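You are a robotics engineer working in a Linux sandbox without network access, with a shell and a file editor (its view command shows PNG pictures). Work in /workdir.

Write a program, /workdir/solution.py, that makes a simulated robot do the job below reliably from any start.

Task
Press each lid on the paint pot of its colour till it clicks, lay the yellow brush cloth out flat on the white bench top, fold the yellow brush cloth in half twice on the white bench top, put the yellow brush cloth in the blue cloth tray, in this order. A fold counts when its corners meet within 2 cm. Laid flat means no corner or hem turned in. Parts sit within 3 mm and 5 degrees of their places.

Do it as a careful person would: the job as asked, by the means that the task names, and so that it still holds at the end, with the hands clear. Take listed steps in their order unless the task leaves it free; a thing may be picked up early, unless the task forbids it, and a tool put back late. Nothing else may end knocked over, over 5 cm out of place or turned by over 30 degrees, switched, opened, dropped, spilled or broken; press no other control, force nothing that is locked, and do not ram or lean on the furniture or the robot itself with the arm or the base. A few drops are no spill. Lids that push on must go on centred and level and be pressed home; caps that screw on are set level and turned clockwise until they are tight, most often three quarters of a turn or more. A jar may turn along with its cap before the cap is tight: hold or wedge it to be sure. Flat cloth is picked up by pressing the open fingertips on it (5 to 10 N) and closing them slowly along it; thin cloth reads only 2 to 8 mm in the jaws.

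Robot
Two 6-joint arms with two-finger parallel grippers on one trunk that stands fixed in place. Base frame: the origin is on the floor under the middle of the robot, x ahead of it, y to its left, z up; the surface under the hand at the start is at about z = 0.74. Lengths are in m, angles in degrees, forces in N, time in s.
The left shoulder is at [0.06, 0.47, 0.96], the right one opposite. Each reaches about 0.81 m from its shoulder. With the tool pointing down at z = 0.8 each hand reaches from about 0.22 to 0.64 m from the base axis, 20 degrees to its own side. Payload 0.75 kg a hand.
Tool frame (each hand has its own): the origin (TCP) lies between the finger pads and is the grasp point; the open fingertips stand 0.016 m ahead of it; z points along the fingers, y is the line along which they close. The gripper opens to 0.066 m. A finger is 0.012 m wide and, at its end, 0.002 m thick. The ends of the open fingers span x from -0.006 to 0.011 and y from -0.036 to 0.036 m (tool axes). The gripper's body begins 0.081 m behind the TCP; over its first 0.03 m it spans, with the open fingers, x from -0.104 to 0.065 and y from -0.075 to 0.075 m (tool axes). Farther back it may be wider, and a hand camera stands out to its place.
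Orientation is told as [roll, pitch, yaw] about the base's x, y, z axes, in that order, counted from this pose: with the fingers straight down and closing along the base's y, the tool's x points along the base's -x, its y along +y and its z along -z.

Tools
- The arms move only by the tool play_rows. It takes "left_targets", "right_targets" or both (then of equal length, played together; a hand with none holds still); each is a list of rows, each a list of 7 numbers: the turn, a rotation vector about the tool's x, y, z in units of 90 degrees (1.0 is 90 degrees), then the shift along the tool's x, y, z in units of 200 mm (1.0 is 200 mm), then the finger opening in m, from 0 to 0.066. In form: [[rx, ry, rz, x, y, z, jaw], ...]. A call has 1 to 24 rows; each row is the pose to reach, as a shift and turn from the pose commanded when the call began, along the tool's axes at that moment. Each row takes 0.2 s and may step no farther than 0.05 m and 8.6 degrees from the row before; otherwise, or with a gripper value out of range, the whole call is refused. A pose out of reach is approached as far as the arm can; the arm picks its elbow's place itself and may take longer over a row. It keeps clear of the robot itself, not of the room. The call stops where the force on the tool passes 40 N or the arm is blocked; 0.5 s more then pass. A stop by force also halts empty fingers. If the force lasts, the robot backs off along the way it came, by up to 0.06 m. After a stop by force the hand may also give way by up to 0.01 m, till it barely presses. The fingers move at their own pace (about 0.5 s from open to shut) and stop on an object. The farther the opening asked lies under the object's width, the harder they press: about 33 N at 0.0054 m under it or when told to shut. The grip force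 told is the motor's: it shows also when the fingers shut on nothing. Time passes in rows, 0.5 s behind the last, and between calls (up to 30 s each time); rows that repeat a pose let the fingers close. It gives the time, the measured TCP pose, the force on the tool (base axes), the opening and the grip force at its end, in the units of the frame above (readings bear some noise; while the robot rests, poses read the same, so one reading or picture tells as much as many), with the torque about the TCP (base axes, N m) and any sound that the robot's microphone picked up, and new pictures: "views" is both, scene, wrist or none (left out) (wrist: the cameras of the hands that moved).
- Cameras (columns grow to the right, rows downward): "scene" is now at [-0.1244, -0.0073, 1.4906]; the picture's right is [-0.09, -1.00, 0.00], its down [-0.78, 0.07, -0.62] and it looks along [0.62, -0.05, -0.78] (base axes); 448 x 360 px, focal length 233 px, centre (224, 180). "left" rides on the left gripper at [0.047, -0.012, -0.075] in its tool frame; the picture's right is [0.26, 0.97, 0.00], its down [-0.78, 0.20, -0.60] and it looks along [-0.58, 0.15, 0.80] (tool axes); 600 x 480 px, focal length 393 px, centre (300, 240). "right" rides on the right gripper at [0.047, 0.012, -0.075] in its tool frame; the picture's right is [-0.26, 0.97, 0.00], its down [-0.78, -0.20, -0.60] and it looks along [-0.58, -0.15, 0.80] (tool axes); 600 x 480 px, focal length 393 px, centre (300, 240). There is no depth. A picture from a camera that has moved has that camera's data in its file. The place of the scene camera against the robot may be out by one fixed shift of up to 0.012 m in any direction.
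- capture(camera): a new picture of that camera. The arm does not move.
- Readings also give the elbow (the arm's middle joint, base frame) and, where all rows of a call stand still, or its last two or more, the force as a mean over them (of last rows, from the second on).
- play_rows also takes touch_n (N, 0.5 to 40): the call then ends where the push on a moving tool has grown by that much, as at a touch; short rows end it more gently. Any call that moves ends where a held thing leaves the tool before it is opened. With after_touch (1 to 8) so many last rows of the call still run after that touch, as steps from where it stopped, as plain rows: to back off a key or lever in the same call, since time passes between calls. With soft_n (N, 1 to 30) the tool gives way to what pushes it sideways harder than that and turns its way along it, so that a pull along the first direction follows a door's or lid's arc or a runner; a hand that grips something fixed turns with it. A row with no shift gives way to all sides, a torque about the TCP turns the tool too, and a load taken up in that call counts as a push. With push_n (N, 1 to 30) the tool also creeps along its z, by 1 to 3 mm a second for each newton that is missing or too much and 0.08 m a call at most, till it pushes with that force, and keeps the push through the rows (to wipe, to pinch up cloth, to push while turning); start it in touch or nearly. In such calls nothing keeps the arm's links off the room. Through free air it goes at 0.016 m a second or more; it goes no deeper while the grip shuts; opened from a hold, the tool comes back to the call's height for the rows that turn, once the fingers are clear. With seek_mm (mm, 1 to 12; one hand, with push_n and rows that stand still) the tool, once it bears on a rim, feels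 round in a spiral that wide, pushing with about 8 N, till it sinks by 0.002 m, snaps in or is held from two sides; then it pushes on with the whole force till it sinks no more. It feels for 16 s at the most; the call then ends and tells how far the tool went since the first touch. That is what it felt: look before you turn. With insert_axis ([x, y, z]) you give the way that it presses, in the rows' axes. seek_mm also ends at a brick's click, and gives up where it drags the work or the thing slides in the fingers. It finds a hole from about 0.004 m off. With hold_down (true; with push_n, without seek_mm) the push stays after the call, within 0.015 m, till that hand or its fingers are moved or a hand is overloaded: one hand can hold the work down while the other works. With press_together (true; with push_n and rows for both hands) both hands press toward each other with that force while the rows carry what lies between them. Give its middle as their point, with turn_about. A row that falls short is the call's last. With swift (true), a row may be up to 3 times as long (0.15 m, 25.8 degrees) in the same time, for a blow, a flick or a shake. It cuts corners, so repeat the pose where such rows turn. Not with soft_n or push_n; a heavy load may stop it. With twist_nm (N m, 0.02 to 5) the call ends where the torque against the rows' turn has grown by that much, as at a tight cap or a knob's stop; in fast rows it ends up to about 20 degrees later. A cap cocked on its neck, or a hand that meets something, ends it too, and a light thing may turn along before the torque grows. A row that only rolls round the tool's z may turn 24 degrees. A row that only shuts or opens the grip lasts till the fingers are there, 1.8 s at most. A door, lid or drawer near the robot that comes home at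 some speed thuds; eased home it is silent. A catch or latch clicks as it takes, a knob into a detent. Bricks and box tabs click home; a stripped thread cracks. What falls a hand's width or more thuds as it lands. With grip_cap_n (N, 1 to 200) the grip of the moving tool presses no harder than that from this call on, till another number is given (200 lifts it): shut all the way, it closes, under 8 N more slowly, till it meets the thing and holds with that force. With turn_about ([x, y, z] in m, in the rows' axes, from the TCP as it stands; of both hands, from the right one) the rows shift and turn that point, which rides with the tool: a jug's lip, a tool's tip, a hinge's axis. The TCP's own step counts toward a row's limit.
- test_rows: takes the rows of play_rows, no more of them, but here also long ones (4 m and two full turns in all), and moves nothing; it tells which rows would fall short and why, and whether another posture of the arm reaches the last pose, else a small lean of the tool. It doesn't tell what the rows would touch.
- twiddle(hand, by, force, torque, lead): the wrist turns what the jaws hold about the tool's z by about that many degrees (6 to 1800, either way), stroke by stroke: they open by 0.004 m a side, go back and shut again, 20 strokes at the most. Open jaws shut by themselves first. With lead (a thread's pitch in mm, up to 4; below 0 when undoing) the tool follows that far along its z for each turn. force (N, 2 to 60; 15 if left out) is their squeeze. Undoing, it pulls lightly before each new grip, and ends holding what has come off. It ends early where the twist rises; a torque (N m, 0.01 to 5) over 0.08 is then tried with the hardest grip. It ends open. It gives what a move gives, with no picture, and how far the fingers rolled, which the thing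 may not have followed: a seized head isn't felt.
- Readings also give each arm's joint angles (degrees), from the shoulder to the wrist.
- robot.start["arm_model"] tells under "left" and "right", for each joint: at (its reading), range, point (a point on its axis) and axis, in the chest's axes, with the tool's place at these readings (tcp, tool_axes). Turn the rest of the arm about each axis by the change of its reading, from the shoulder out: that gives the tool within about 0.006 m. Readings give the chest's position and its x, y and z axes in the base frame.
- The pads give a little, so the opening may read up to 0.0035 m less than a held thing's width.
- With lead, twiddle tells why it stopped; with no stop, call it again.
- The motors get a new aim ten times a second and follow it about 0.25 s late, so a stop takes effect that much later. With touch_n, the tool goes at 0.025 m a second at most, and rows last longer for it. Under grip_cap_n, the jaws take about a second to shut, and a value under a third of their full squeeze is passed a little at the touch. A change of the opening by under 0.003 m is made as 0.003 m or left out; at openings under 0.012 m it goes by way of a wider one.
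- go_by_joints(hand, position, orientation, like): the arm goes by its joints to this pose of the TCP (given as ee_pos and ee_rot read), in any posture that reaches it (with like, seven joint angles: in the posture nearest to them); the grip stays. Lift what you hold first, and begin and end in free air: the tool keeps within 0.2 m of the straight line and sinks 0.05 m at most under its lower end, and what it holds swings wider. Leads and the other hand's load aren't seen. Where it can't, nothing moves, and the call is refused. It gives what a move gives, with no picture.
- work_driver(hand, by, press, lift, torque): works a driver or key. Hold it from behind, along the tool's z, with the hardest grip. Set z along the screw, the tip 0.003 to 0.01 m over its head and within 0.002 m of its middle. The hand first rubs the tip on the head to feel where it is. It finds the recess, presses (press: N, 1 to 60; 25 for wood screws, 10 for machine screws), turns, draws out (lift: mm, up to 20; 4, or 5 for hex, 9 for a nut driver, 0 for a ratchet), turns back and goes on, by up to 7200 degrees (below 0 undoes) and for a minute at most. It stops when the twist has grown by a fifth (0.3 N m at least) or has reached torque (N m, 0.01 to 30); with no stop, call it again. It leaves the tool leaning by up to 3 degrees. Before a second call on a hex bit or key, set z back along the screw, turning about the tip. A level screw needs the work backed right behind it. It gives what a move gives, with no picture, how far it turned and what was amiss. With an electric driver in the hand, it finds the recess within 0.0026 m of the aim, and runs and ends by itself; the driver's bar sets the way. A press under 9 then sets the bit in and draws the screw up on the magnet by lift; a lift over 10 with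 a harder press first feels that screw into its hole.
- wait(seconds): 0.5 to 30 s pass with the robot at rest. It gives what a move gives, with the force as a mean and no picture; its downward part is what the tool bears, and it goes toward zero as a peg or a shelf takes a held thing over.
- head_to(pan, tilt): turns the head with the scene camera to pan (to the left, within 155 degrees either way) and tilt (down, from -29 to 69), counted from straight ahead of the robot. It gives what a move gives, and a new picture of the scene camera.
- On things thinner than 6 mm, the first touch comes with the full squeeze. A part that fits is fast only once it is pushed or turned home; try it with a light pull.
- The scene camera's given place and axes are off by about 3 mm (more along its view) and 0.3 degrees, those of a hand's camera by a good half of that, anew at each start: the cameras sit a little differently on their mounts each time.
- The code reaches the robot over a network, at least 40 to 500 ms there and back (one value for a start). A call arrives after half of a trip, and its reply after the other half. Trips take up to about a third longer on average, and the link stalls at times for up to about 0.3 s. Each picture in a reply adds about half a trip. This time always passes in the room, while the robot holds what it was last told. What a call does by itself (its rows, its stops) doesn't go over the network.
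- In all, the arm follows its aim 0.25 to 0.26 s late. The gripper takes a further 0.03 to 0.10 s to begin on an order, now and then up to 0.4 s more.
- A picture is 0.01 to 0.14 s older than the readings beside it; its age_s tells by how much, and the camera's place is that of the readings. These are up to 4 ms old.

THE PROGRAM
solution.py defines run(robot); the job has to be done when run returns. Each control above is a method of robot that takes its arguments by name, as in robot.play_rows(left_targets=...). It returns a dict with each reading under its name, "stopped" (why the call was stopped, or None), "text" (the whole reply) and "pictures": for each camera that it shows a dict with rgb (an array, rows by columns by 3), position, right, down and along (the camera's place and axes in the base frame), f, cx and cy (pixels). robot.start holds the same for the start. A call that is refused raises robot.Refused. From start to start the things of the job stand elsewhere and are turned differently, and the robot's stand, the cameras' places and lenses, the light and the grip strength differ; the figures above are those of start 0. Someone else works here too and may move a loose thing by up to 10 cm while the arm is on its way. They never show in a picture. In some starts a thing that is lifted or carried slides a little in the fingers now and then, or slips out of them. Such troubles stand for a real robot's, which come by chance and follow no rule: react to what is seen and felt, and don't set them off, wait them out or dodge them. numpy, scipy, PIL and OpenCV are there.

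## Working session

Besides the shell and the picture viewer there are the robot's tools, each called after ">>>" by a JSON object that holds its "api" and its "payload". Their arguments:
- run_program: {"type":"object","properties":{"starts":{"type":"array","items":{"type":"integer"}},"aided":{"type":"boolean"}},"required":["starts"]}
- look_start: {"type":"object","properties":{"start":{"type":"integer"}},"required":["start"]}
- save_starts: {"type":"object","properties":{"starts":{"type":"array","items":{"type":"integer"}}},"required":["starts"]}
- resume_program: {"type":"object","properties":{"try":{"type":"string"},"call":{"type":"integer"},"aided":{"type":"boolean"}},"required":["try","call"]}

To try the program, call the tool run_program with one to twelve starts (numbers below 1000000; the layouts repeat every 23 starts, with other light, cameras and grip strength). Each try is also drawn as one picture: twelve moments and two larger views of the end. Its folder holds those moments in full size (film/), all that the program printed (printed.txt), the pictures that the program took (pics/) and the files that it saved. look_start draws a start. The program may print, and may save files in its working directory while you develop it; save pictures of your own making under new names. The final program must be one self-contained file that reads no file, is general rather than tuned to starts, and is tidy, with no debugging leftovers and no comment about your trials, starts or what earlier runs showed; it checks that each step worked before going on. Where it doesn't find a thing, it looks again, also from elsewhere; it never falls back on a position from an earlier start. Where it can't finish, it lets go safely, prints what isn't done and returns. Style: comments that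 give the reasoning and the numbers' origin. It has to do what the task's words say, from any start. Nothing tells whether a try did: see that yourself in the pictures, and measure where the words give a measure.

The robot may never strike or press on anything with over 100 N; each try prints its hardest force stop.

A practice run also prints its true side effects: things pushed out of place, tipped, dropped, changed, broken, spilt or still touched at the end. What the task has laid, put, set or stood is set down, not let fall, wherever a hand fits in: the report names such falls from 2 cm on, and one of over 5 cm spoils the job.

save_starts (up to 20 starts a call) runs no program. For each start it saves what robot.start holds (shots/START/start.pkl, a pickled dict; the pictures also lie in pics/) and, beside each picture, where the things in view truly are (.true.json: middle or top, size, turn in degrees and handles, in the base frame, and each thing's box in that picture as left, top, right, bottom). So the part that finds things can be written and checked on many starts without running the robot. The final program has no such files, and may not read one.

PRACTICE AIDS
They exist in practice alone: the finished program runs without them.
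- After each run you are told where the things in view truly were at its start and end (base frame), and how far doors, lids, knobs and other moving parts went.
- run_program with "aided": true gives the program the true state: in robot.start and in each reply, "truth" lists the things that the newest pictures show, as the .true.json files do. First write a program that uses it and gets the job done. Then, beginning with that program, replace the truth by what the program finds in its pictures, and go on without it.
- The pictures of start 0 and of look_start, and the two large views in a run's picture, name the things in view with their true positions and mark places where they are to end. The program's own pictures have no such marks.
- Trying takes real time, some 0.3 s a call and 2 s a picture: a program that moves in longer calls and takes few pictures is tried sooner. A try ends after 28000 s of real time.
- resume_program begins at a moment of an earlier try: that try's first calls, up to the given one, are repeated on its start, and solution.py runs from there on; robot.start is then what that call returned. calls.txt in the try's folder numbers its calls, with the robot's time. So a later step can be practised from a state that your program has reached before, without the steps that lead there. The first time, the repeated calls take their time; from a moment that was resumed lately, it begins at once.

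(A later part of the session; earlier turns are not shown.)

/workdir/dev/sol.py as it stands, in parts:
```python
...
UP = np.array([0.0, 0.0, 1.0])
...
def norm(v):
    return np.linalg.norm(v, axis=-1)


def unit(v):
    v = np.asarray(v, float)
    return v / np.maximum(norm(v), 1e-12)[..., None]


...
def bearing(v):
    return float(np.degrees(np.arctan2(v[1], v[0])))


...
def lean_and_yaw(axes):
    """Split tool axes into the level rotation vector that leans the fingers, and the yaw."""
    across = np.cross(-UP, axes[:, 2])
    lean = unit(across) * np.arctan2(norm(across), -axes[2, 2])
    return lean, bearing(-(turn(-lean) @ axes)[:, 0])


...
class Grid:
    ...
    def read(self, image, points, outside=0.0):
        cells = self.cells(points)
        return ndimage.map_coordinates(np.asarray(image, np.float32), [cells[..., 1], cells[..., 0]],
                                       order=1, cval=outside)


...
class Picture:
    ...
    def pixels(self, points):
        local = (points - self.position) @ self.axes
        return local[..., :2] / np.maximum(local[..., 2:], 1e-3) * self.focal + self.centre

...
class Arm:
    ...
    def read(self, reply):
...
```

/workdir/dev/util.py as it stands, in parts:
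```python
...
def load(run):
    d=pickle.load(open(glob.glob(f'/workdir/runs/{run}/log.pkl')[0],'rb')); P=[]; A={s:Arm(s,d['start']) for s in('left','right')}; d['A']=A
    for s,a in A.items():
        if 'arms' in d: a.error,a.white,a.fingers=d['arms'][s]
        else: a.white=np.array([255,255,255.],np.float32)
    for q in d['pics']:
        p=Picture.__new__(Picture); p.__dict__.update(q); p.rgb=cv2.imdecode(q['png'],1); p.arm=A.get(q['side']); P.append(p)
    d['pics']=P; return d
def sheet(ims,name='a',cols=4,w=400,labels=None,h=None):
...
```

```bash
cd /workdir; ls -la runs/027_start3 runs/027_start21 runs/027_start7 | head -60; RE="OUT|SETBACK|TAIL|PINCH|LAID|TRAY|SLID|ROOM|JOB|Error|FINAL" N=170 dev/sm 027 7 20
```

```text
runs/027_start21:
total 1288
drwxr-xr-x   4 agent agent    4096 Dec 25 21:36 .
drwxr-xr-x 104 agent agent    4096 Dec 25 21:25 ..
-rw-r--r--   1 agent agent    3551 Jan  1  1970 calls.txt
drwxr-xr-x   2 agent agent    4096 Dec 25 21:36 film
-rw-r--r--   1 agent agent 1175132 Jan  1  1970 film.png
-rw-r--r--   1 agent agent    2532 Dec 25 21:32 log.txt
drwxr-xr-x   2 agent agent    4096 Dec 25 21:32 pics
-rw-r--r--   1 agent agent       0 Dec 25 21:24 printed.txt
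-rw-r--r--   1 agent agent  117985 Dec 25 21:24 solution.py

runs/027_start3:
total 144
drwxr-xr-x   4 agent agent   4096 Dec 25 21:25 .
drwxr-xr-x 104 agent agent   4096 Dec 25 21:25 ..
drwxr-xr-x   2 agent agent  12288 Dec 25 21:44 .link
-rw-r--r--   1 agent agent   2148 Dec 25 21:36 log.txt
drwxr-xr-x   2 agent agent   4096 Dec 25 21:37 pics
-rw-r--r--   1 agent agent      0 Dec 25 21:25 printed.txt
-rw-r--r--   1 agent agent 117985 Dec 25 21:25 solution.py

runs/027_start7:
total 55620
drwxr-xr-x   4 agent agent     4096 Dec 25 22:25 .
drwxr-xr-x 104 agent agent     4096 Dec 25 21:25 ..
-rw-r--r--   1 agent agent    12431 Jan  1  1970 calls.txt
drwxr-xr-x   2 agent agent     4096 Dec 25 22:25 film
-rw-r--r--   1 agent agent  1162787 Jan  1  1970 film.png
-rw-r--r--   1 agent agent 55622307 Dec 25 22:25 log.pkl
-rw-r--r--   1 agent agent     6204 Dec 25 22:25 log.txt
drwxr-xr-x   2 agent agent    12288 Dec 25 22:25 pics
-rw-r--r--   1 agent agent        0 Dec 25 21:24 printed.txt
-rw-r--r--   1 agent agent   117985 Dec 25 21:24 solution.py
== 7
77 112s uncover_pots: share 0.23 [199 184] yaw 16 0001 open 0.25 d [105 128 213 36 226 105] top 0.807
207 415s ROOM board 0.105 strip 0.064 true 0.108 0.067
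223 445s SLID [-0.01 0.0458 0 ] [-0.0123 0.0459 0 ] true [0.389, 0.229, 0.766] -92 0
230 452s TRAY [ 0.4528 -0.5072] left -0.346 yaw -21 2 true [0.453, -0.508] -0.353 -21 open 0.25 d [105 128 213 36 226 105] top 0.807
237 460s spread: share 0.23 [199 185] yaw 16 0001 open 0.25 d [105 128 213 36 226 105] top 0.807
244 481s PINCH pick_up [3]
257 510s TAIL left 0.418 w 3.0 0.0
268 536s TAIL left 0.420 w 3.0 2.2
286 582s TAIL right 0.401 w 2.2 1.9
306 628s TAIL left 0.441 w 1.8 0.0
317 652s TAIL left 0.457 w 1.3 1.0
339 699s PINCH hold_short_side [1.8]
356 734s spread:lay_out share 0.56 [246 396] yaw -7 0010 open 0.55 d [225 203 344 132 296 340] top 0.788
369 760s spread:draw_back share 0.66 [285 382] yaw 2 1010 open 0.66 d [220 221 387 188 343 366] top 0.777
369 760s SETBACK the cloth doesn't lie flat spread<do_cloth<_run_code<_run_module_as_main
379 774s TRAY [ 0.4527 -0.5074] left -0.346 yaw -20 2 true [0.453, -0.508] -0.353 -21 open 0.66 d [220 221 387 188 343 366] top 0.777
386 782s spread:put_down share 0.66 [286 382] yaw 2 1010 open 0.66 d [220 221 387 188 343 366] top 0.777
391 803s PINCH pick_up [2.1]
404 833s TAIL left 0.426 w 2.1 0.0
415 855s TAIL left 0.422 w 2.1 1.6
433 940s TAIL right 0.421 w 1.8 1.8
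453 983s PINCH hold_short_side [2.2]
470 1018s spread:lay_out share 0.91 [415 300] yaw -0 1011 open 0.93 d [402 237 401 295 484 477] top 0.766
487 1056s spread:draw_back share 1.00 [420 302] yaw 2 1111 FLAT open 1 d [414 289 413 293 507 505] top 0.747
494 1079s PINCH fold_across [3.4, 2.9] from [ 203 -211 -201 212] in [48 36 19 22]
500 1094s LAID fold_across open 0.47 d [ 20 292 12 297 286 302] top 0.772
509 1105s fold_across: share 0.50 [211 307] yaw 3 1111 open 0.51 d [ 20 292 12 297 286 302] top 0.756
515 1129s PINCH fold_along [3.2] from [ 152 156 -134 -144] in [31 23 20 21]
525 1144s LAID fold_along open 0.24 d [10 15 39 37 8 43] top 0.776
534 1154s fold_along:fold_across share 0.24 [204 157] yaw 2 1011 open 0.26 d [10 14 40 38 6 43] top 0.774
543 1166s TRAY [ 0.4529 -0.5074] left -0.346 yaw -21 2 true [0.453, -0.508] -0.353 -21 open 0.26 d [10 14 40 38 6 43] top 0.774
549 1180s PINCH put_in_tray [2.7] from [139 147 140 108] in [ 3 -7 -10 -14]
552 1190s LAID put_in_tray open 0.26 d [30 8 9 36 29 14] top 0.777
563 1204s TRAY [ 0.4529 -0.5074] left -0.346 yaw -21 2 true [0.453, -0.508] -0.353 -21 open 0.27 d [26 9 9 31 25 14] top 0.776
581 1236s SLID [ 0.0097 -0.0363 0 ] [-0.0029 0.01 0 ] true [0.402, 0.197, 0.766] -89 0
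582 1238s JOB END
583 1238s FINAL open 0.27 d [26 9 9 31 25 14] top 0.776
== 20
77 116s uncover_pots: share 0.18 [193 144] yaw 7 0110 open 0.21 d [108 98 179 86 203 113] top 0.813
224 426s ROOM board 0.165 strip 0.188 true 0.170 0.190
231 434s TRAY [ 0.4487 -0.3011] left -0.170 yaw 5 2 true [0.447, -0.302] -0.178 5 open 0.21 d [108 98 179 86 203 113] top 0.813
238 446s spread: share 0.18 [193 149] yaw 6 0110 open 0.21 d [108 98 179 86 203 113] top 0.813
245 468s PINCH pick_up [2]
258 503s TAIL left 0.455 w 1.8 2.0
278 548s PINCH hold_short_side [3.4]
295 583s spread:lay_out share 0.91 [457 319] yaw -11 0010 open 0.92 d [361 259 403 250 464 444] top 0.792
311 622s spread:draw_back share 0.92 [450 305] yaw -7 0110 open 0.92 d [397 248 415 238 448 495] top 0.797
328 669s spread:draw_back share 1.00 [432 304] yaw -4 1111 FLAT open 1 d [409 274 414 288 497 500] top 0.759
336 696s PINCH fold_across [2.3, 2.3] from [ 191 -216 -194 219] in [32 27 22 21]
342 712s LAID fold_across open 0.48 d [ 8 294 7 296 301 289] top 0.776
351 722s fold_across: share 0.51 [212 303] yaw -3 1111 open 0.51 d [ 8 294 7 296 301 289] top 0.755
356 740s PINCH fold_along [2.7] from [-156 -149 145 140] in [13 11 10 17]
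366 755s LAID fold_along open 0.21 d [13 43 73 24 55 31] top 0.784
375 765s fold_along:fold_across share 0.20 [186 154] yaw 16 1100 open 0.23 d [25 38 75 24 55 42] top 0.779
375 765s SETBACK a fold hasn't come out even check_fold<fold_along<do_cloth<_run_code<_run_module_as_main
385 781s TRAY [ 0.7491 -0.2547] left -0.102 yaw -17 2 true [0.752, -0.256] -0.107 -17 open 0.23 d [25 38 75 24 55 42] top 0.779
398 809s TRAY [ 0.7274 -0.3231] left -0.178 yaw -12 2 true [0.726, -0.324] -0.183 -13 open 0.23 d [25 38 75 24 55 42] top 0.779
405 817s spread:put_down share 0.20 [186 155] yaw 16 1100 open 0.23 d [25 38 75 24 55 42] top 0.779
411 837s PINCH pick_up [6.8]
424 866s TAIL left 0.163 w 6.2 2.0
441 904s TAIL right 0.313 w 1.7 1.7
461 991s TAIL left 0.436 w 1.7 0.6
472 1014s TAIL left 0.423 w 1.7 0.0
473 1017s SETBACK the hanging corner escapes the fingers hold_diagonal<spread<do_cloth<_run_code<_run_module_as_main
486 1042s TRAY [ 0.727 -0.3231] left -0.178 yaw -12 2 true [0.726, -0.324] -0.183 -13 open 0.3 d [113 195 86 159 82 271] top 0.797
493 1050s spread:put_down share 0.26 [248 196] yaw -45 0000 open 0.3 d [113 195 86 159 82 271] top 0.797
498 1067s PINCH pick_up [6.1]
511 1100s TAIL left 0.201 w 4.3 2.5
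528 1139s TAIL right 0.389 w 2.3 1.7
550 1188s TAIL left 0.427 w 1.7 0.0
561 1211s TAIL left 0.391 w 1.7 0.0
562 1214s SETBACK the hanging corner escapes the fingers hold_diagonal<spread<do_cloth<_run_code<_run_module_as_main
575 1240s TRAY [ 0.7272 -0.323 ] left -0.178 yaw -12 2 true [0.726, -0.324] -0.183 -13 open 0.25 d [245 128 184 44 143 289] top 0.794
582 1248s spread:put_down share 0.21 [261 167] yaw -31 0000 open 0.25 d [245 128 184 44 143 289] top 0.794
587 1265s PINCH pick_up [4.6]
597 1286s SETBACK the cloth hangs too low take_tail<take_tail<hold_diagonal<spread<do_cloth
611 1311s TRAY [ 0.727 -0.3233] left -0.178 yaw -12 2 true [0.726, -0.324] -0.183 -13 open 0.26 d [165 137 93 67 32 230] top 0.798
618 1320s spread:put_down share 0.22 [257 165] yaw -14 0000 open 0.26 d [165 137 93 67 32 230] top 0.798
625 1339s PINCH pick_up [4.8]
634 1357s SETBACK the hanging cloth isn't seen meeting_point<take_tail<take_tail<hold_diagonal<spread
647 1382s TRAY [ 0.7272 -0.3231] left -0.177 yaw -12 2 true [0.726, -0.324] -0.183 -13 open 0.23 d [191 130 123 84 91 249] top 0.813
654 1390s spread:put_down share 0.19 [260 154] yaw -2 0100 open 0.23 d [191 130 123 84 91 249] top 0.813
```

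```bash
cd /workdir; RE="OUT|SETBACK|TAIL|PINCH|LAID|SLID|ROOM|JOB|Error|FINAL" N=150 dev/sm 027 13 19 1; tail -3 runs/027_start3/log.txt runs/027_start21/log.txt | cut -c1-200; for s in 3 10 8 4 17 16; do tail -1 runs/027_start$s/log.txt | cut -c1-100; done
```

```text
== 13
77 128s uncover_pots: share 0.22 [205 169] yaw 10 0100 open 0.24 d [117 111 167 71 224 81] top 0.809
211 452s ROOM board 0.074 strip 0.026 true 0.079 0.022
228 487s SLID [-0.01 0.0523 0 ] [-0.0104 0.0481 0 ] true [0.442, 0.188, 0.766] 83 0
242 505s spread: share 0.23 [204 171] yaw 10 0100 open 0.24 d [117 111 167 71 224 81] top 0.809
248 528s PINCH pick_up [1.8]
261 560s TAIL left 0.441 w 1.5 1.8
280 615s PINCH hold_short_side [2.9]
297 655s spread:lay_out share 0.88 [397 298] yaw -5 1111 open 0.92 d [372 277 391 290 499 450] top 0.746
312 696s spread:draw_back share 0.99 [425 300] yaw -1 1111 FLAT open 0.98 d [415 288 413 284 508 498] top 0.752
321 726s PINCH fold_across [2.7, 2.7] from [ 208 -207 -204 209] in [44 44 25 20]
327 744s LAID fold_across open 0.47 d [ 13 292 8 294 300 286] top 0.779
336 756s fold_across: share 0.50 [210 302] yaw -3 1111 open 0.51 d [ 13 292 8 294 300 286] top 0.757
345 782s PINCH fold_along [2.1] from [-159 -150 141 135] in [18 11 -3 11]
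355 799s LAID fold_along open 0.29 d [149 239 108 21 117 145] top 0.8
364 810s fold_along:fold_across share 0.28 [172 246] yaw 20 0011 open 0.3 d [150 238 108 20 118 145] top 0.798
364 810s SETBACK a fold hasn't come out even check_fold<fold_along<do_cloth<_run_code<_run_module_as_main
381 836s spread:put_down share 0.28 [171 246] yaw 18 0011 open 0.3 d [150 238 108 20 118 145] top 0.798
388 863s PINCH pick_up [3.5]
401 896s TAIL left 0.391 w 3.5 0.0
412 920s TAIL left 0.388 w 3.4 1.8
430 966s TAIL right 0.307 w 1.8 1.1
450 1057s TAIL left 0.346 w 1.5 0.0
461 1081s TAIL left 0.322 w 1.3 1.7
479 1127s TAIL right 0.425 w 1.7 1.5
500 1179s PINCH hold_short_side [2.2]
517 1217s spread:lay_out share 0.74 [394 308] yaw 0 0111 open 0.8 d [388 288 400 148 409 476] top 0.773
534 1259s spread:draw_back share 0.80 [420 284] yaw 0 1111 open 0.83 d [390 285 412 150 429 471] top 0.76
540 1281s PINCH take_near_end [1.7, 2.5]
557 1318s spread:lay_out share 0.89 [394 299] yaw -2 0111 open 0.92 d [395 264 383 298 483 474] top 0.769
573 1359s spread:draw_back share 0.99 [424 298] yaw 4 1111 FLAT open 1 d [418 296 414 289 511 506] top 0.749
581 1385s PINCH fold_across [3.6, 2.4] from [ 200 -217 -198 215] in [47 40 38 30]
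587 1402s LAID fold_across open 0.49 d [ 33 294 40 296 326 263] top 0.771
596 1414s fold_across: share 0.48 [210 324] yaw 0 1100 open 0.51 d [ 33 294 40 296 326 263] top 0.771
604 1439s PINCH fold_along [9] from [ 161 129 -165 -134] in [24 7 24 23]
== 19
77 128s uncover_pots: share 0.22 [205 168] yaw 11 0100 open 0.24 d [117 111 167 71 224 81] top 0.809
203 434s ROOM board 0.105 strip 0.051 true 0.107 0.052
221 470s SLID [-0.01 0.0589 0 ] [-0.0117 0.059 0 ] true [0.39, 0.228, 0.766] -93 0
235 488s spread: share 0.22 [205 168] yaw 11 0100 open 0.24 d [117 111 167 71 224 81] top 0.809
243 518s PINCH pick_up [1.6]
256 550s TAIL left 0.453 w 1.6 1.6
275 601s PINCH hold_short_side [2.1]
292 639s spread:lay_out share 0.77 [400 292] yaw -3 0111 open 0.81 d [405 273 362 187 454 434] top 0.777
309 684s spread:draw_back share 0.79 [418 241] yaw 1 0111 open 0.82 d [414 214 343 189 403 451] top 0.764
328 737s spread:draw_back share 0.80 [419 250] yaw -4 1111 open 0.82 d [414 222 344 189 406 452] top 0.767
328 737s SETBACK the cloth doesn't lie flat spread<do_cloth<_run_code<_run_module_as_main
345 762s spread:put_down share 0.80 [420 249] yaw -5 1111 open 0.82 d [414 222 344 189 406 452] top 0.767
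350 780s PINCH pick_up [7.8]
364 814s TAIL right 0.437 w 8.1 1.8
384 861s TAIL left 0.429 w 1.8 1.3
405 909s PINCH hold_short_side [2.9]
422 946s spread:lay_out share 0.33 [412 198] yaw -36 0000 open 0.42 d [354 217 343 165 460 194] top 0.774
422 946s SETBACK the cloth doesn't lie flat spread<do_cloth<_run_code<_run_module_as_main
439 970s spread:put_down share 0.33 [400 197] yaw -35 0000 open 0.42 d [354 217 343 165 460 194] top 0.774
446 1002s PINCH pick_up [2.9]
459 1068s TAIL left 0.281 w 2.9 1.8
462 1077s SETBACK the cloth isn't in the fingers still_held<hand_over<hold_diagonal<spread<do_cloth
482 1109s spread:put_down share 0.17 [241 132] yaw 35 0001 open 0.2 d [135 32 139 66 165 106] top 0.799
488 1129s PINCH pick_up [3.9]
501 1159s TAIL left 0.382 w 3.6 0.0
512 1184s TAIL left 0.381 w 3.6 1.8
532 1230s TAIL right 0.422 w 1.8 0.8
553 1284s PINCH hold_short_side [2.1]
570 1321s spread:lay_out share 0.92 [406 303] yaw -2 0111 open 0.99 d [392 286 401 286 510 466] top 0.754
586 1361s spread:draw_back share 1.00 [422 305] yaw 1 1111 FLAT open 1 d [401 285 413 292 512 486] top 0.754
594 1388s PINCH fold_across [2.3, 2.6] from [-208 193 210 -203] in [34 31 46 25]
600 1404s LAID fold_across open 0.49 d [ 38 287 33 294 323 257] top 0.773
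609 1416s fold_across: share 0.51 [211 320] yaw -1 1100 open 0.52 d [ 38 285 33 293 322 256] top 0.758
617 1439s PINCH fold_along [9.4] from [ 155 118 -167 -138] in [22 24 23 18]
627 1455s LAID fold_along open 0.26 d [121 37 168 259 91 146] top 0.792
== 1
77 132s uncover_pots: share 0.18 [190 158] yaw 12 0100 open 0.21 d [ 98 124 203 49 221 90] top 0.807
207 450s ROOM board 0.110 strip 0.129 true 0.110 0.129
221 470s spread: share 0.18 [190 157] yaw 11 0100 open 0.21 d [ 98 124 203 49 221 90] top 0.807
228 495s PINCH pick_up [0]
228 495s SETBACK the cloth isn't in the fingers still_held<pick_up<spread<do_cloth<_run_code
245 519s spread:put_down share 0.21 [194 168] yaw 19 0100 open 0.24 d [104 136 209 61 240 89] top 0.801
250 539s PINCH pick_up [3.9]
263 573s TAIL left 0.268 w 3.9 0.9
282 616s TAIL right 0.431 w 1.2 1.4
300 663s PINCH hold_short_side [3.2]
317 701s spread:lay_out share 0.83 [415 302] yaw -4 0011 open 0.84 d [370 269 398 242 493 425] top 0.775
334 744s spread:draw_back share 0.99 [421 304] yaw 2 1111 FLAT open 1 d [405 284 410 277 506 483] top 0.76
341 766s PINCH fold_across [2.3, 2.5] from [-204 201 215 -195] in [40 33 45 40]
347 783s LAID fold_across open 0.5 d [ 38 288 27 290 315 264] top 0.782
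356 796s fold_across: share 0.51 [211 315] yaw -3 1101 open 0.52 d [ 38 287 26 290 314 264] top 0.765
361 814s PINCH fold_along [2.1] from [ 147 119 -167 -143] in [ 3 17 17 9]
371 832s LAID fold_along open 0.28 d [ 85 31 166 266 101 185] top 0.782
380 844s fold_along:fold_across share 0.25 [177 258] yaw -17 0010 open 0.28 d [ 79 31 168 266 99 190] top 0.784
380 844s SETBACK a fold hasn't come out even check_fold<fold_along<do_cloth<_run_code<_run_module_as_main
397 870s spread:put_down share 0.25 [172 264] yaw -11 0010 open 0.28 d [ 79 31 168 266 99 190] top 0.784
405 894s PINCH pick_up [6.9]
418 931s TAIL left 0.205 w 6.7 3.0
435 1017s TAIL right 0.335 w 3.0 1.8
455 1070s TAIL left 0.460 w 1.8 0.2
466 1096s TAIL left 0.470 w 1.8 0.0
467 1099s SETBACK the hanging corner escapes the fingers hold_diagonal<spread<do_cloth<_run_code<_run_module_as_main
487 1135s spread:put_down share 0.17 [177 177] yaw -35 1000 open 0.21 d [ 96 158 212 62 234 115] top 0.812
494 1160s PINCH pick_up [3]
507 1194s TAIL right 0.306 w 2.8 1.8
529 1244s TAIL left 0.434 w 1.8 1.8
548 1290s PINCH hold_short_side [3]
565 1328s spread:lay_out share 0.91 [400 302] yaw 0 0111 open 0.94 d [395 258 398 287 490 471] top 0.77
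581 1369s spread:draw_back share 0.99 [423 298] yaw 0 1111 FLAT open 1 d [416 291 407 278 504 496] top 0.751
589 1393s PINCH fold_across [2.5, 2.8] from [ 213 -203 -201 206] in [22 27 40 42]
[155 290/665] close_pot -> (False None)
[167 322/748] set_lid -> <pot top [0.4164 0.0486 0.7824] tilt 0 s0.84>
[449 957/2388] TRAY [ 0.4384 -0.3815] left -0.230 yaw 15 2 true [0.444, -0.384] -0.239 15 open 0.31 
[174 343/733]    >> heard: snap
[458 961/2273] TAIL right 0.437 w 1.4 1.8
[174 330/721] close_pot -> (True None)tail: option used in invalid context -- 3
```

```bash
cd /workdir/dev; cat util.py; cat v3.py; cat v7.py; cat calls.py; free -g
```

```text
import pickle,numpy as np,cv2,glob
from sol import *
np.set_printoptions(suppress=True,linewidth=200,precision=4)
class FakeArm:
    def __init__(s,side): s.side=side; s.sign=1 if side=='left' else -1
def load(run):
    d=pickle.load(open(glob.glob(f'/workdir/runs/{run}/log.pkl')[0],'rb')); P=[]; A={s:Arm(s,d['start']) for s in('left','right')}; d['A']=A
    for s,a in A.items():
        if 'arms' in d: a.error,a.white,a.fingers=d['arms'][s]
        else: a.white=np.array([255,255,255.],np.float32)
    for q in d['pics']:
        p=Picture.__new__(Picture); p.__dict__.update(q); p.rgb=cv2.imdecode(q['png'],1); p.arm=A.get(q['side']); P.append(p)
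    d['pics']=P; return d
def sheet(ims,name='a',cols=4,w=400,labels=None,h=None):
    T=[]; h=h or int(w*ims[0].shape[0]/ims[0].shape[1])
    for k,im in enumerate(ims):
        if im.dtype==bool: im=im*255
        im=np.clip(im,0,255).astype(np.uint8)
        if im.ndim==2: im=np.dstack([im]*3)
        im=np.ascontiguousarray(im[:,:,::-1])
        im=cv2.resize(im,(w,h),interpolation=cv2.INTER_AREA if w<im.shape[1] else cv2.INTER_CUBIC)
        cv2.putText(im,str(labels[k] if labels else k),(4,16),0,0.5,(0,0,255),2); T.append(im)
    while len(T)%cols: T.append(T[0]*0)
    cv2.imwrite(f'/workdir/dev/{name}.png',np.vstack([np.hstack(T[i:i+cols]) for i in range(0,len(T),cols)]))
def show(runs,cols=4,w=400,f=lambda p:True,name='a'):
    P=[p for r in runs.split() for p in load(r)['pics'] if p.tag and f(p)]
    sheet([p.rgb[90:290,100:350] if p.side=='scene' else p.rgb for p in P],name,cols,w,[f'{p.n} {p.tag}' for p in P])
def ortho(P,G,z=.742):
    """blend of the two hand pictures, seen from above"""
    im=[np.dstack([p.from_above(p.balanced()[...,k]*235,G,z) for k in range(3)]) for p in P]
    h=[p.from_above(1-p.hidden(),G,z) for p in P]; w=np.linspace(0,1,G.shape[1])[None,:]
    wa=h[0]*(w+.01)**6; wb=h[1]*(1.01-w)**6
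    return ((im[0]*wa[...,None]+im[1]*wb[...,None])/(wa+wb+1e-12)[...,None])[::-1,::-1]
def looks(run,tags):
    P=load(run)['pics']
    return [(P[i],P[i+1],P[i+2]) for i in range(len(P)-2) if P[i].side=='left' and P[i+1].side=='right' and P[i+2].side=='scene' and re.fullmatch(tags,P[i].tag)]
from util import *
import sys
ims=[];lab=[]
for r,tags in [a.split(':') for a in sys.argv[1:]]:
  for l in looks(r,tags):
    t=l[2].truth.get('yellow brush cloth'); o=np.array(t['own_corners']); m=np.array(t['centre'])
    h=.24 if t['lies_open']>.6 else .18
    G=Grid(m[0]-h,m[0]+h,m[1]-h,m[1]+h,h/200); im=np.ascontiguousarray(np.clip(ortho(l[:2],G),0,255).astype(np.uint8))
    for k,c in enumerate(o):
        u,v=(np.array(G.shape[::-1])-1-G.cells(c)).astype(int); cv2.circle(im,(u,v),3,(255,0,0),-1); cv2.putText(im,'%d %d'%(k,(c[2]-.74)*1000),(u+4,v+10*(k%2)),0,.45,(255,0,0),1)
    ims.append(im); lab.append(r+' '+l[0].tag+' %d'%l[0].n)
sheet(ims,'a',5,390,lab)
from util import *
import sys
d=load(sys.argv[1]); a,b=int(sys.argv[2]),int(sys.argv[3]); ims=[];lab=[]
for p in d['pics']:
    if a<=p.n<=b and p.tag=='tail':
        im=p.rgb.copy(); r=lowest_ray(p)
        if r is not None: cv2.circle(im,tuple(p.pixels(p.position+r).astype(int).tolist()),8,(255,0,0),2)
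        t=p.truth.get('yellow brush cloth')
        if t:
            for c in np.array(t['own_corners']): cv2.circle(im,tuple(p.pixels(c).astype(int).clip(-999,9999).tolist()),5,(0,0,255),-1)
            print(p.n,sorted(t['own_corners'],key=lambda c:c[2])[:2])
        ims.append(im); lab.append(p.n)
sheet(ims[:15],'a',5,380,lab)
import sys
from util import *
d=load(sys.argv[1]); n0=d.get('n0',0); A=d['A']
for k,(n,kw,o) in enumerate(d['calls']):
    i=k+1+n0
    if int(sys.argv[2])<=i<=int(sys.argv[3]) and 'left_ee_pos' in o:
        s=''
        for side in sys.argv[4].split(',') if len(sys.argv)>4 else ('left','right'):
            a=A[side]; a.read(o); aim=a.true_pose(d['states'][i][side][0])[0] if i in d['states'] else a.position
            l,y=lean_and_yaw(a.axes)
            s+=' %s p%s e%s l%.0f y%.0f w%.1f F%s'%(side[0],a.position.round(3),((a.position-aim)*1000).round(),np.degrees(norm(l)),y,a.width*1000,a.force.round())
        print(i,n[:4],len(kw.get('left_targets') or kw.get('right_targets') or []),'t%.0f'%o['t'],' '.join(s.split()),o['stopped'] or '')
               total        used        free      shared  buff/cache   available
Mem:               3           0           3           0           0           3
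Swap:              0           0           0
```

```bash
cd /workdir
cd dev; python3 v3.py '027_start7:fold.*' '027_start20:fold.*' '027_start13:fold.*' '027_start19:fold.*' '027_start1:fold.*'
```

```text
(no output)
```

View /workdir/dev/a.png

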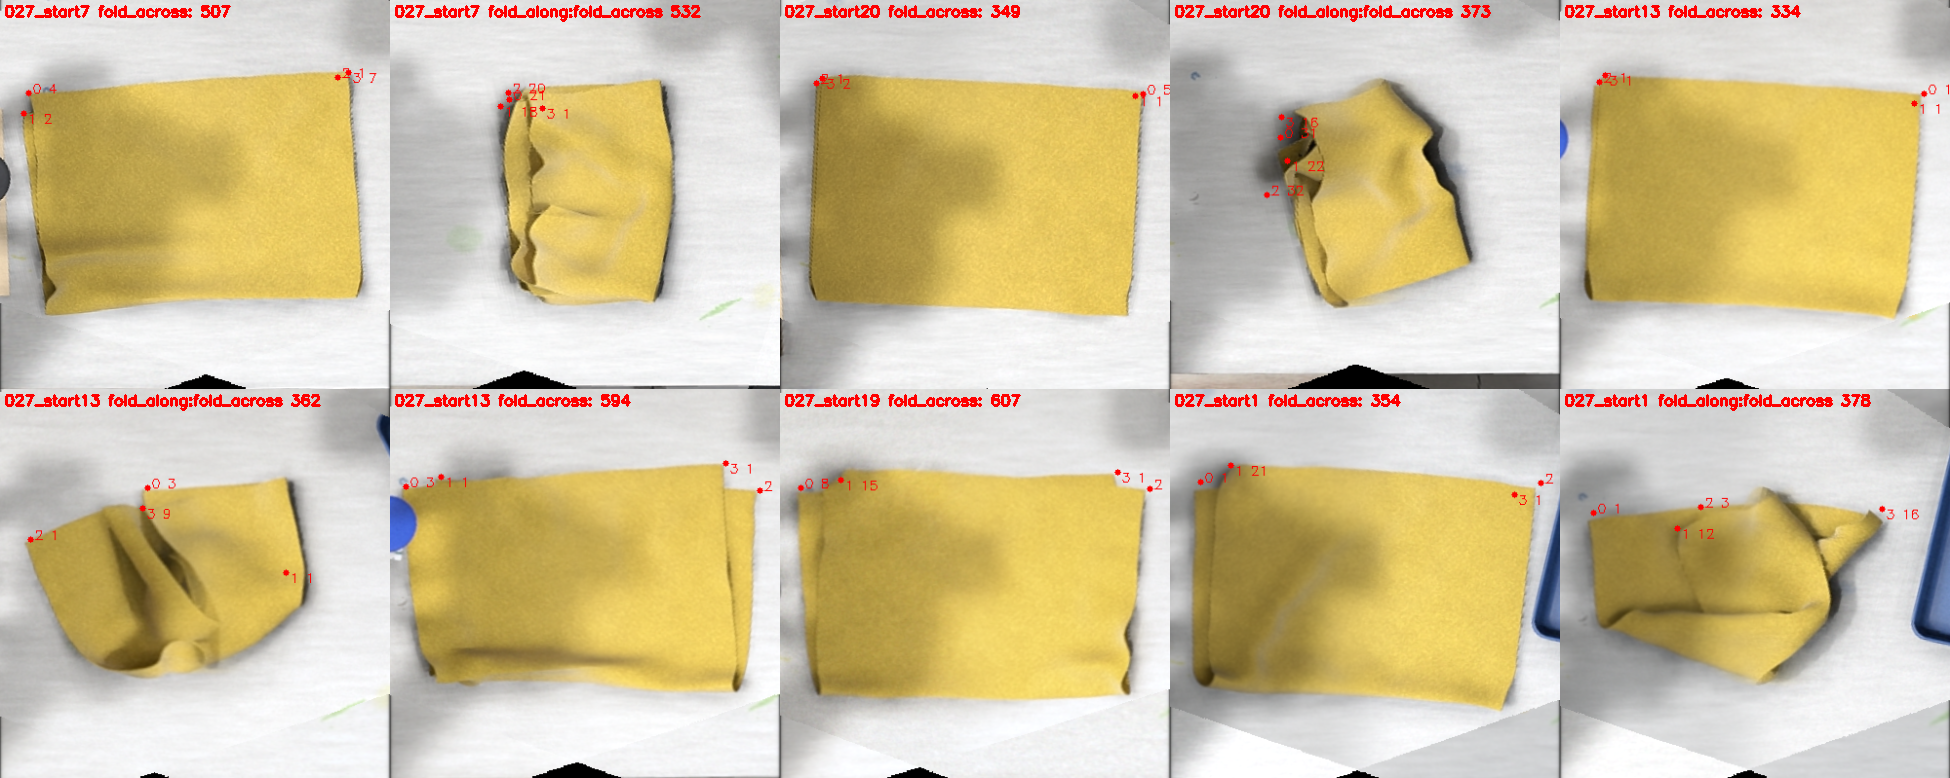

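```bash
cd /workdir/dev; cat > v9.py <<'E'
from util import *
import sys
ims=[];lab=[]
for r in sys.argv[1:]:
    r,a,b=r.split(':'); d=load(r)
    for p in d['pics']:
        if int(a)<=p.n<=int(b) and p.tag in('pinched','f2','laid') and (p.side!='scene' or p.tag=='pinched'):
            im=p.rgb.copy(); t=p.truth.get('yellow brush cloth')
            if t:
                c=p.pixels(np.array(t['centre'])).astype(int); h=50 if p.side=='scene' else 150
                im=cv2.getRectSubPix(im,(2*h,2*h),tuple(c.astype(float)))
            ims.append(im); lab.append('%s %d %s'%(r[-2:],p.n,p.tag))
sheet(ims,'a',8,245,lab,h=245)
E
python3 v9.py 027_start7:512:530 027_start20:353:370 027_start13:340:360 027_start1:358:375 027_start19:612:630
```

```text
(no output)
```

View /workdir/dev/a.png

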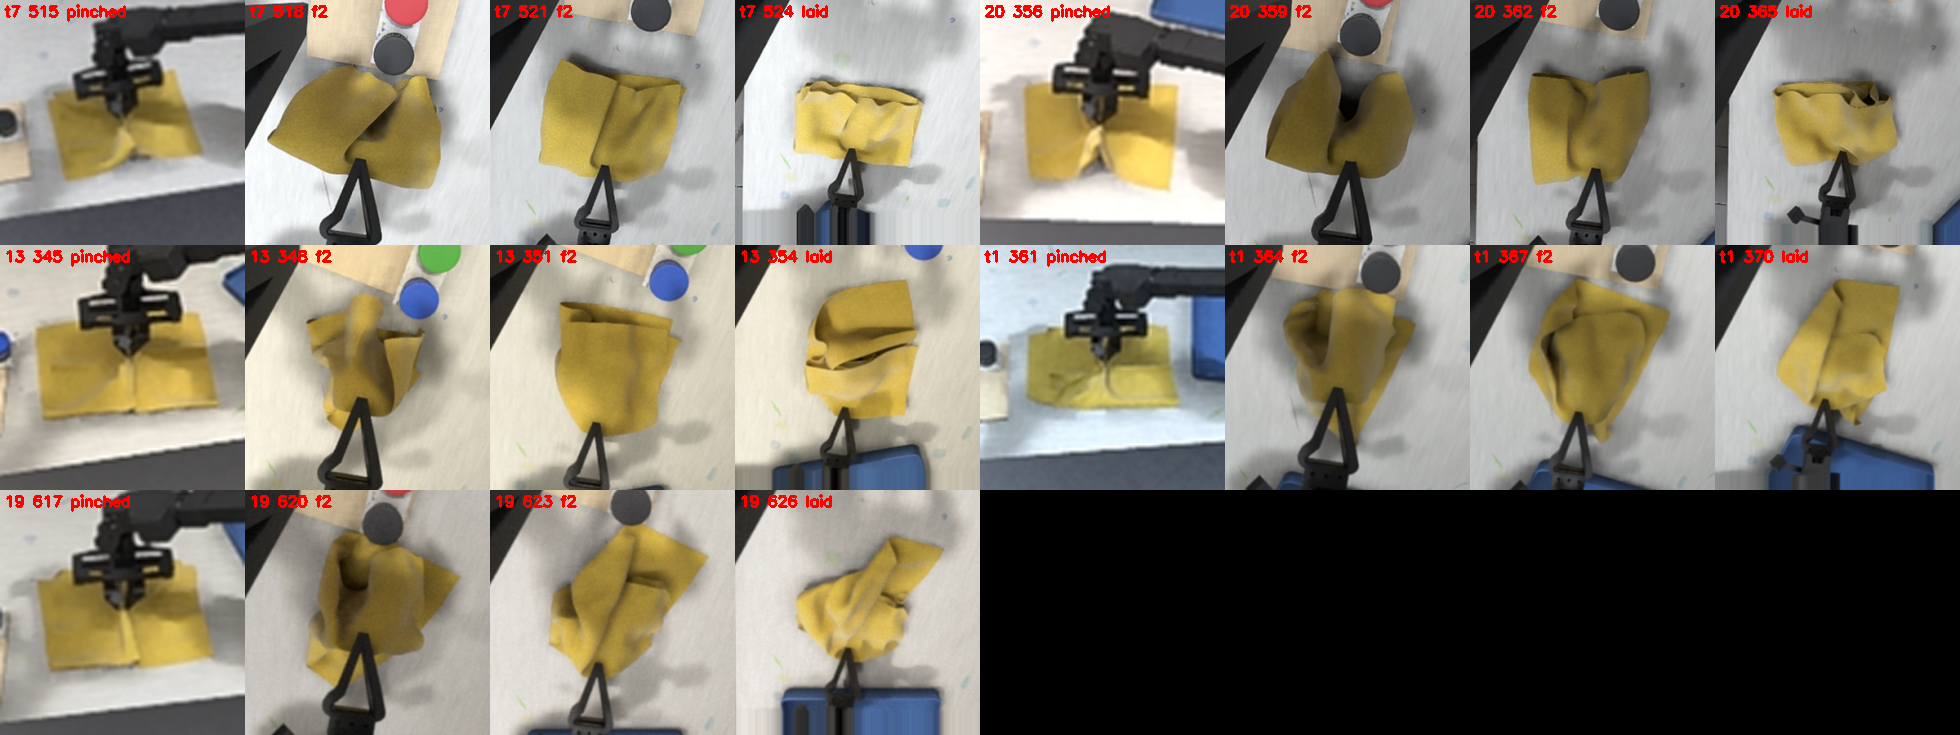

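```bash
cd /workdir/dev; cat > an9.py <<'E'
from util import *
for r in '7 20 13 19 1'.split():
    d=load('027_start'+r); A=d['A']; P=d['pics']
    for k,p in enumerate(P):
        if p.tag=='pinched':
            nxt=[q for q in P[k+1:k+9] if q.tag=='fold_across:' and q.side=='scene']
            if not nxt or P[k+1].tag!='laid': continue
            o=[c[2] for c in d['calls'][:p.n] if 'left_ee_pos' in c[2]][-1]
            for a in A.values(): a.read(o)
            c=np.array(p.truth['yellow brush cloth']['own_corners']); e=np.array(nxt[0].truth['yellow brush cloth']['own_corners'])
            prev=[q for q in P[:k] if q.side=='scene'][-1]; c0=np.array(prev.truth['yellow brush cloth']['own_corners'])
            print('start',r,p.n)
            for s,a in A.items():
                i=np.argsort(-a.sign*c[:,1])[:2]; i=i[np.argsort(c[i,0])]
                ax=unit(c0[i[1]]-c0[i[0]]); l,y=lean_and_yaw(a.axes)
                print(' ',s,'near,far len',(abs((c[i]-a.position)@ax)*1000).round(),'before',(abs((c0[i]-a.position)@ax)*1000).round(),'lat',((c[i]-a.position)@np.cross(UP,ax)*1000).round(),'z',((c0[i,2]-.74)*1000).round(),'final near-far',((e[i[0]]-e[i[1]])*1000).round(),'lean %.0f yaw %.0f'%(np.degrees(norm(l)),y),'cloth yaw %.1f'%bearing(ax))
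E
python3 an9.py
```

```text
start 7 494
  left near,far len [334.   3.] before [370.  44.] lat [27. 33.] z [1. 4.] final near-far [-19.   4.  -2.] lean 33 yaw -91 cloth yaw 2.5
  right near,far len [338.  34.] before [357.  56.] lat [-17. -11.] z [7. 4.] final near-far [-4. 10. -6.] lean 14 yaw 91 cloth yaw 1.9
start 20 336
  left near,far len [185. 187.] before [206. 208.] lat [16.  8.] z [3. 1.] final near-far [-5.  5. -1.] lean 1 yaw -95 cloth yaw -3.9
  right near,far len [168. 184.] before [195. 214.] lat [-19. -32.] z [19.  3.] final near-far [-1.  7. -4.] lean 1 yaw 85 cloth yaw -5.9
start 13 321
  left near,far len [183. 185.] before [208. 205.] lat [17. 15.] z [1. 1.] final near-far [-6.  6.  0.] lean 6 yaw -90 cloth yaw -1.9
  right near,far len [166. 161.] before [210. 205.] lat [-33. -44.] z [4. 1.] final near-far [-9.  9.  0.] lean 1 yaw 90 cloth yaw -1.4
start 13 581
  left near,far len [327.   5.] before [367.  51.] lat [17. 33.] z [1. 3.] final near-far [  9. -32.  -2.] lean 39 yaw -92 cloth yaw 3.6
  right near,far len [314.  33.] before [351.  63.] lat [-31. -20.] z [1. 1.] final near-far [-25. -31.   0.] lean 11 yaw 91 cloth yaw 4.4
start 19 594
  left near,far len [ 48. 289.] before [ 82. 320.] lat [24.  9.] z [ 1. 14.] final near-far [-7. 37. -7.] lean 5 yaw -90 cloth yaw -1.6
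  right near,far len [ 49. 294.] before [ 73. 340.] lat [-18. -32.] z [1. 1.] final near-far [15. 29.  0.] lean 5 yaw 90 cloth yaw -0.4
start 1 341
  left near,far len [326.   7.] before [365.  40.] lat [20. 11.] z [10. 20.] final near-far [-16.  28. -20.] lean 33 yaw -91 cloth yaw -0.1
  right near,far len [312.  13.] before [352.  58.] lat [-16. -20.] z [1. 4.] final near-far [-10.  24.  -1.] lean 17 yaw 91 cloth yaw -1.0
```

```bash
cd /workdir/dev; sed -i "s|o=\[c\[2\] for c in d\['calls'\]\[:p.n\] if|n=[i for i,c in enumerate(d['calls']) if c[0]=='capture'][k]; o=[c[2] for c in d['calls'][:n] if|" an9.py; python3 an9.py
```

```text
start 7 494
  left near,far len [169. 162.] before [205. 209.] lat [28. 34.] z [1. 4.] final near-far [-19.   4.  -2.] lean 0 yaw -88 cloth yaw 2.5
  right near,far len [187. 186.] before [206. 207.] lat [-12.  -6.] z [7. 4.] final near-far [-4. 10. -6.] lean 0 yaw 92 cloth yaw 1.9
start 20 336
  left near,far len [189. 182.] before [211. 203.] lat [19. 10.] z [3. 1.] final near-far [-5.  5. -1.] lean 1 yaw -95 cloth yaw -3.9
  right near,far len [179. 172.] before [207. 203.] lat [-22. -35.] z [19.  3.] final near-far [-1.  7. -4.] lean 1 yaw 85 cloth yaw -5.9
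start 13 321
  left near,far len [183. 185.] before [208. 205.] lat [17. 15.] z [1. 1.] final near-far [-6.  6.  0.] lean 6 yaw -90 cloth yaw -1.9
  right near,far len [166. 161.] before [210. 205.] lat [-33. -44.] z [4. 1.] final near-far [-9.  9.  0.] lean 1 yaw 90 cloth yaw -1.4
start 13 581
  left near,far len [165. 167.] before [205. 213.] lat [25. 42.] z [1. 3.] final near-far [  9. -32.  -2.] lean 10 yaw -87 cloth yaw 3.6
  right near,far len [171. 176.] before [209. 205.] lat [-31. -19.] z [1. 1.] final near-far [-25. -31.   0.] lean 0 yaw 94 cloth yaw 4.4
start 19 594
  left near,far len [168. 169.] before [202. 199.] lat [19.  4.] z [ 1. 14.] final near-far [-7. 37. -7.] lean 1 yaw -89 cloth yaw -1.6
  right near,far len [180. 162.] before [205. 208.] lat [-23. -37.] z [1. 1.] final near-far [15. 29.  0.] lean 0 yaw 92 cloth yaw -0.4
start 1 341
  left near,far len [163. 170.] before [203. 203.] lat [18.  9.] z [10. 20.] final near-far [-16.  28. -20.] lean 1 yaw -87 cloth yaw -0.1
  right near,far len [164. 161.] before [204. 206.] lat [-30. -34.] z [1. 4.] final near-far [-10.  24.  -1.] lean 1 yaw 92 cloth yaw -1.0
```

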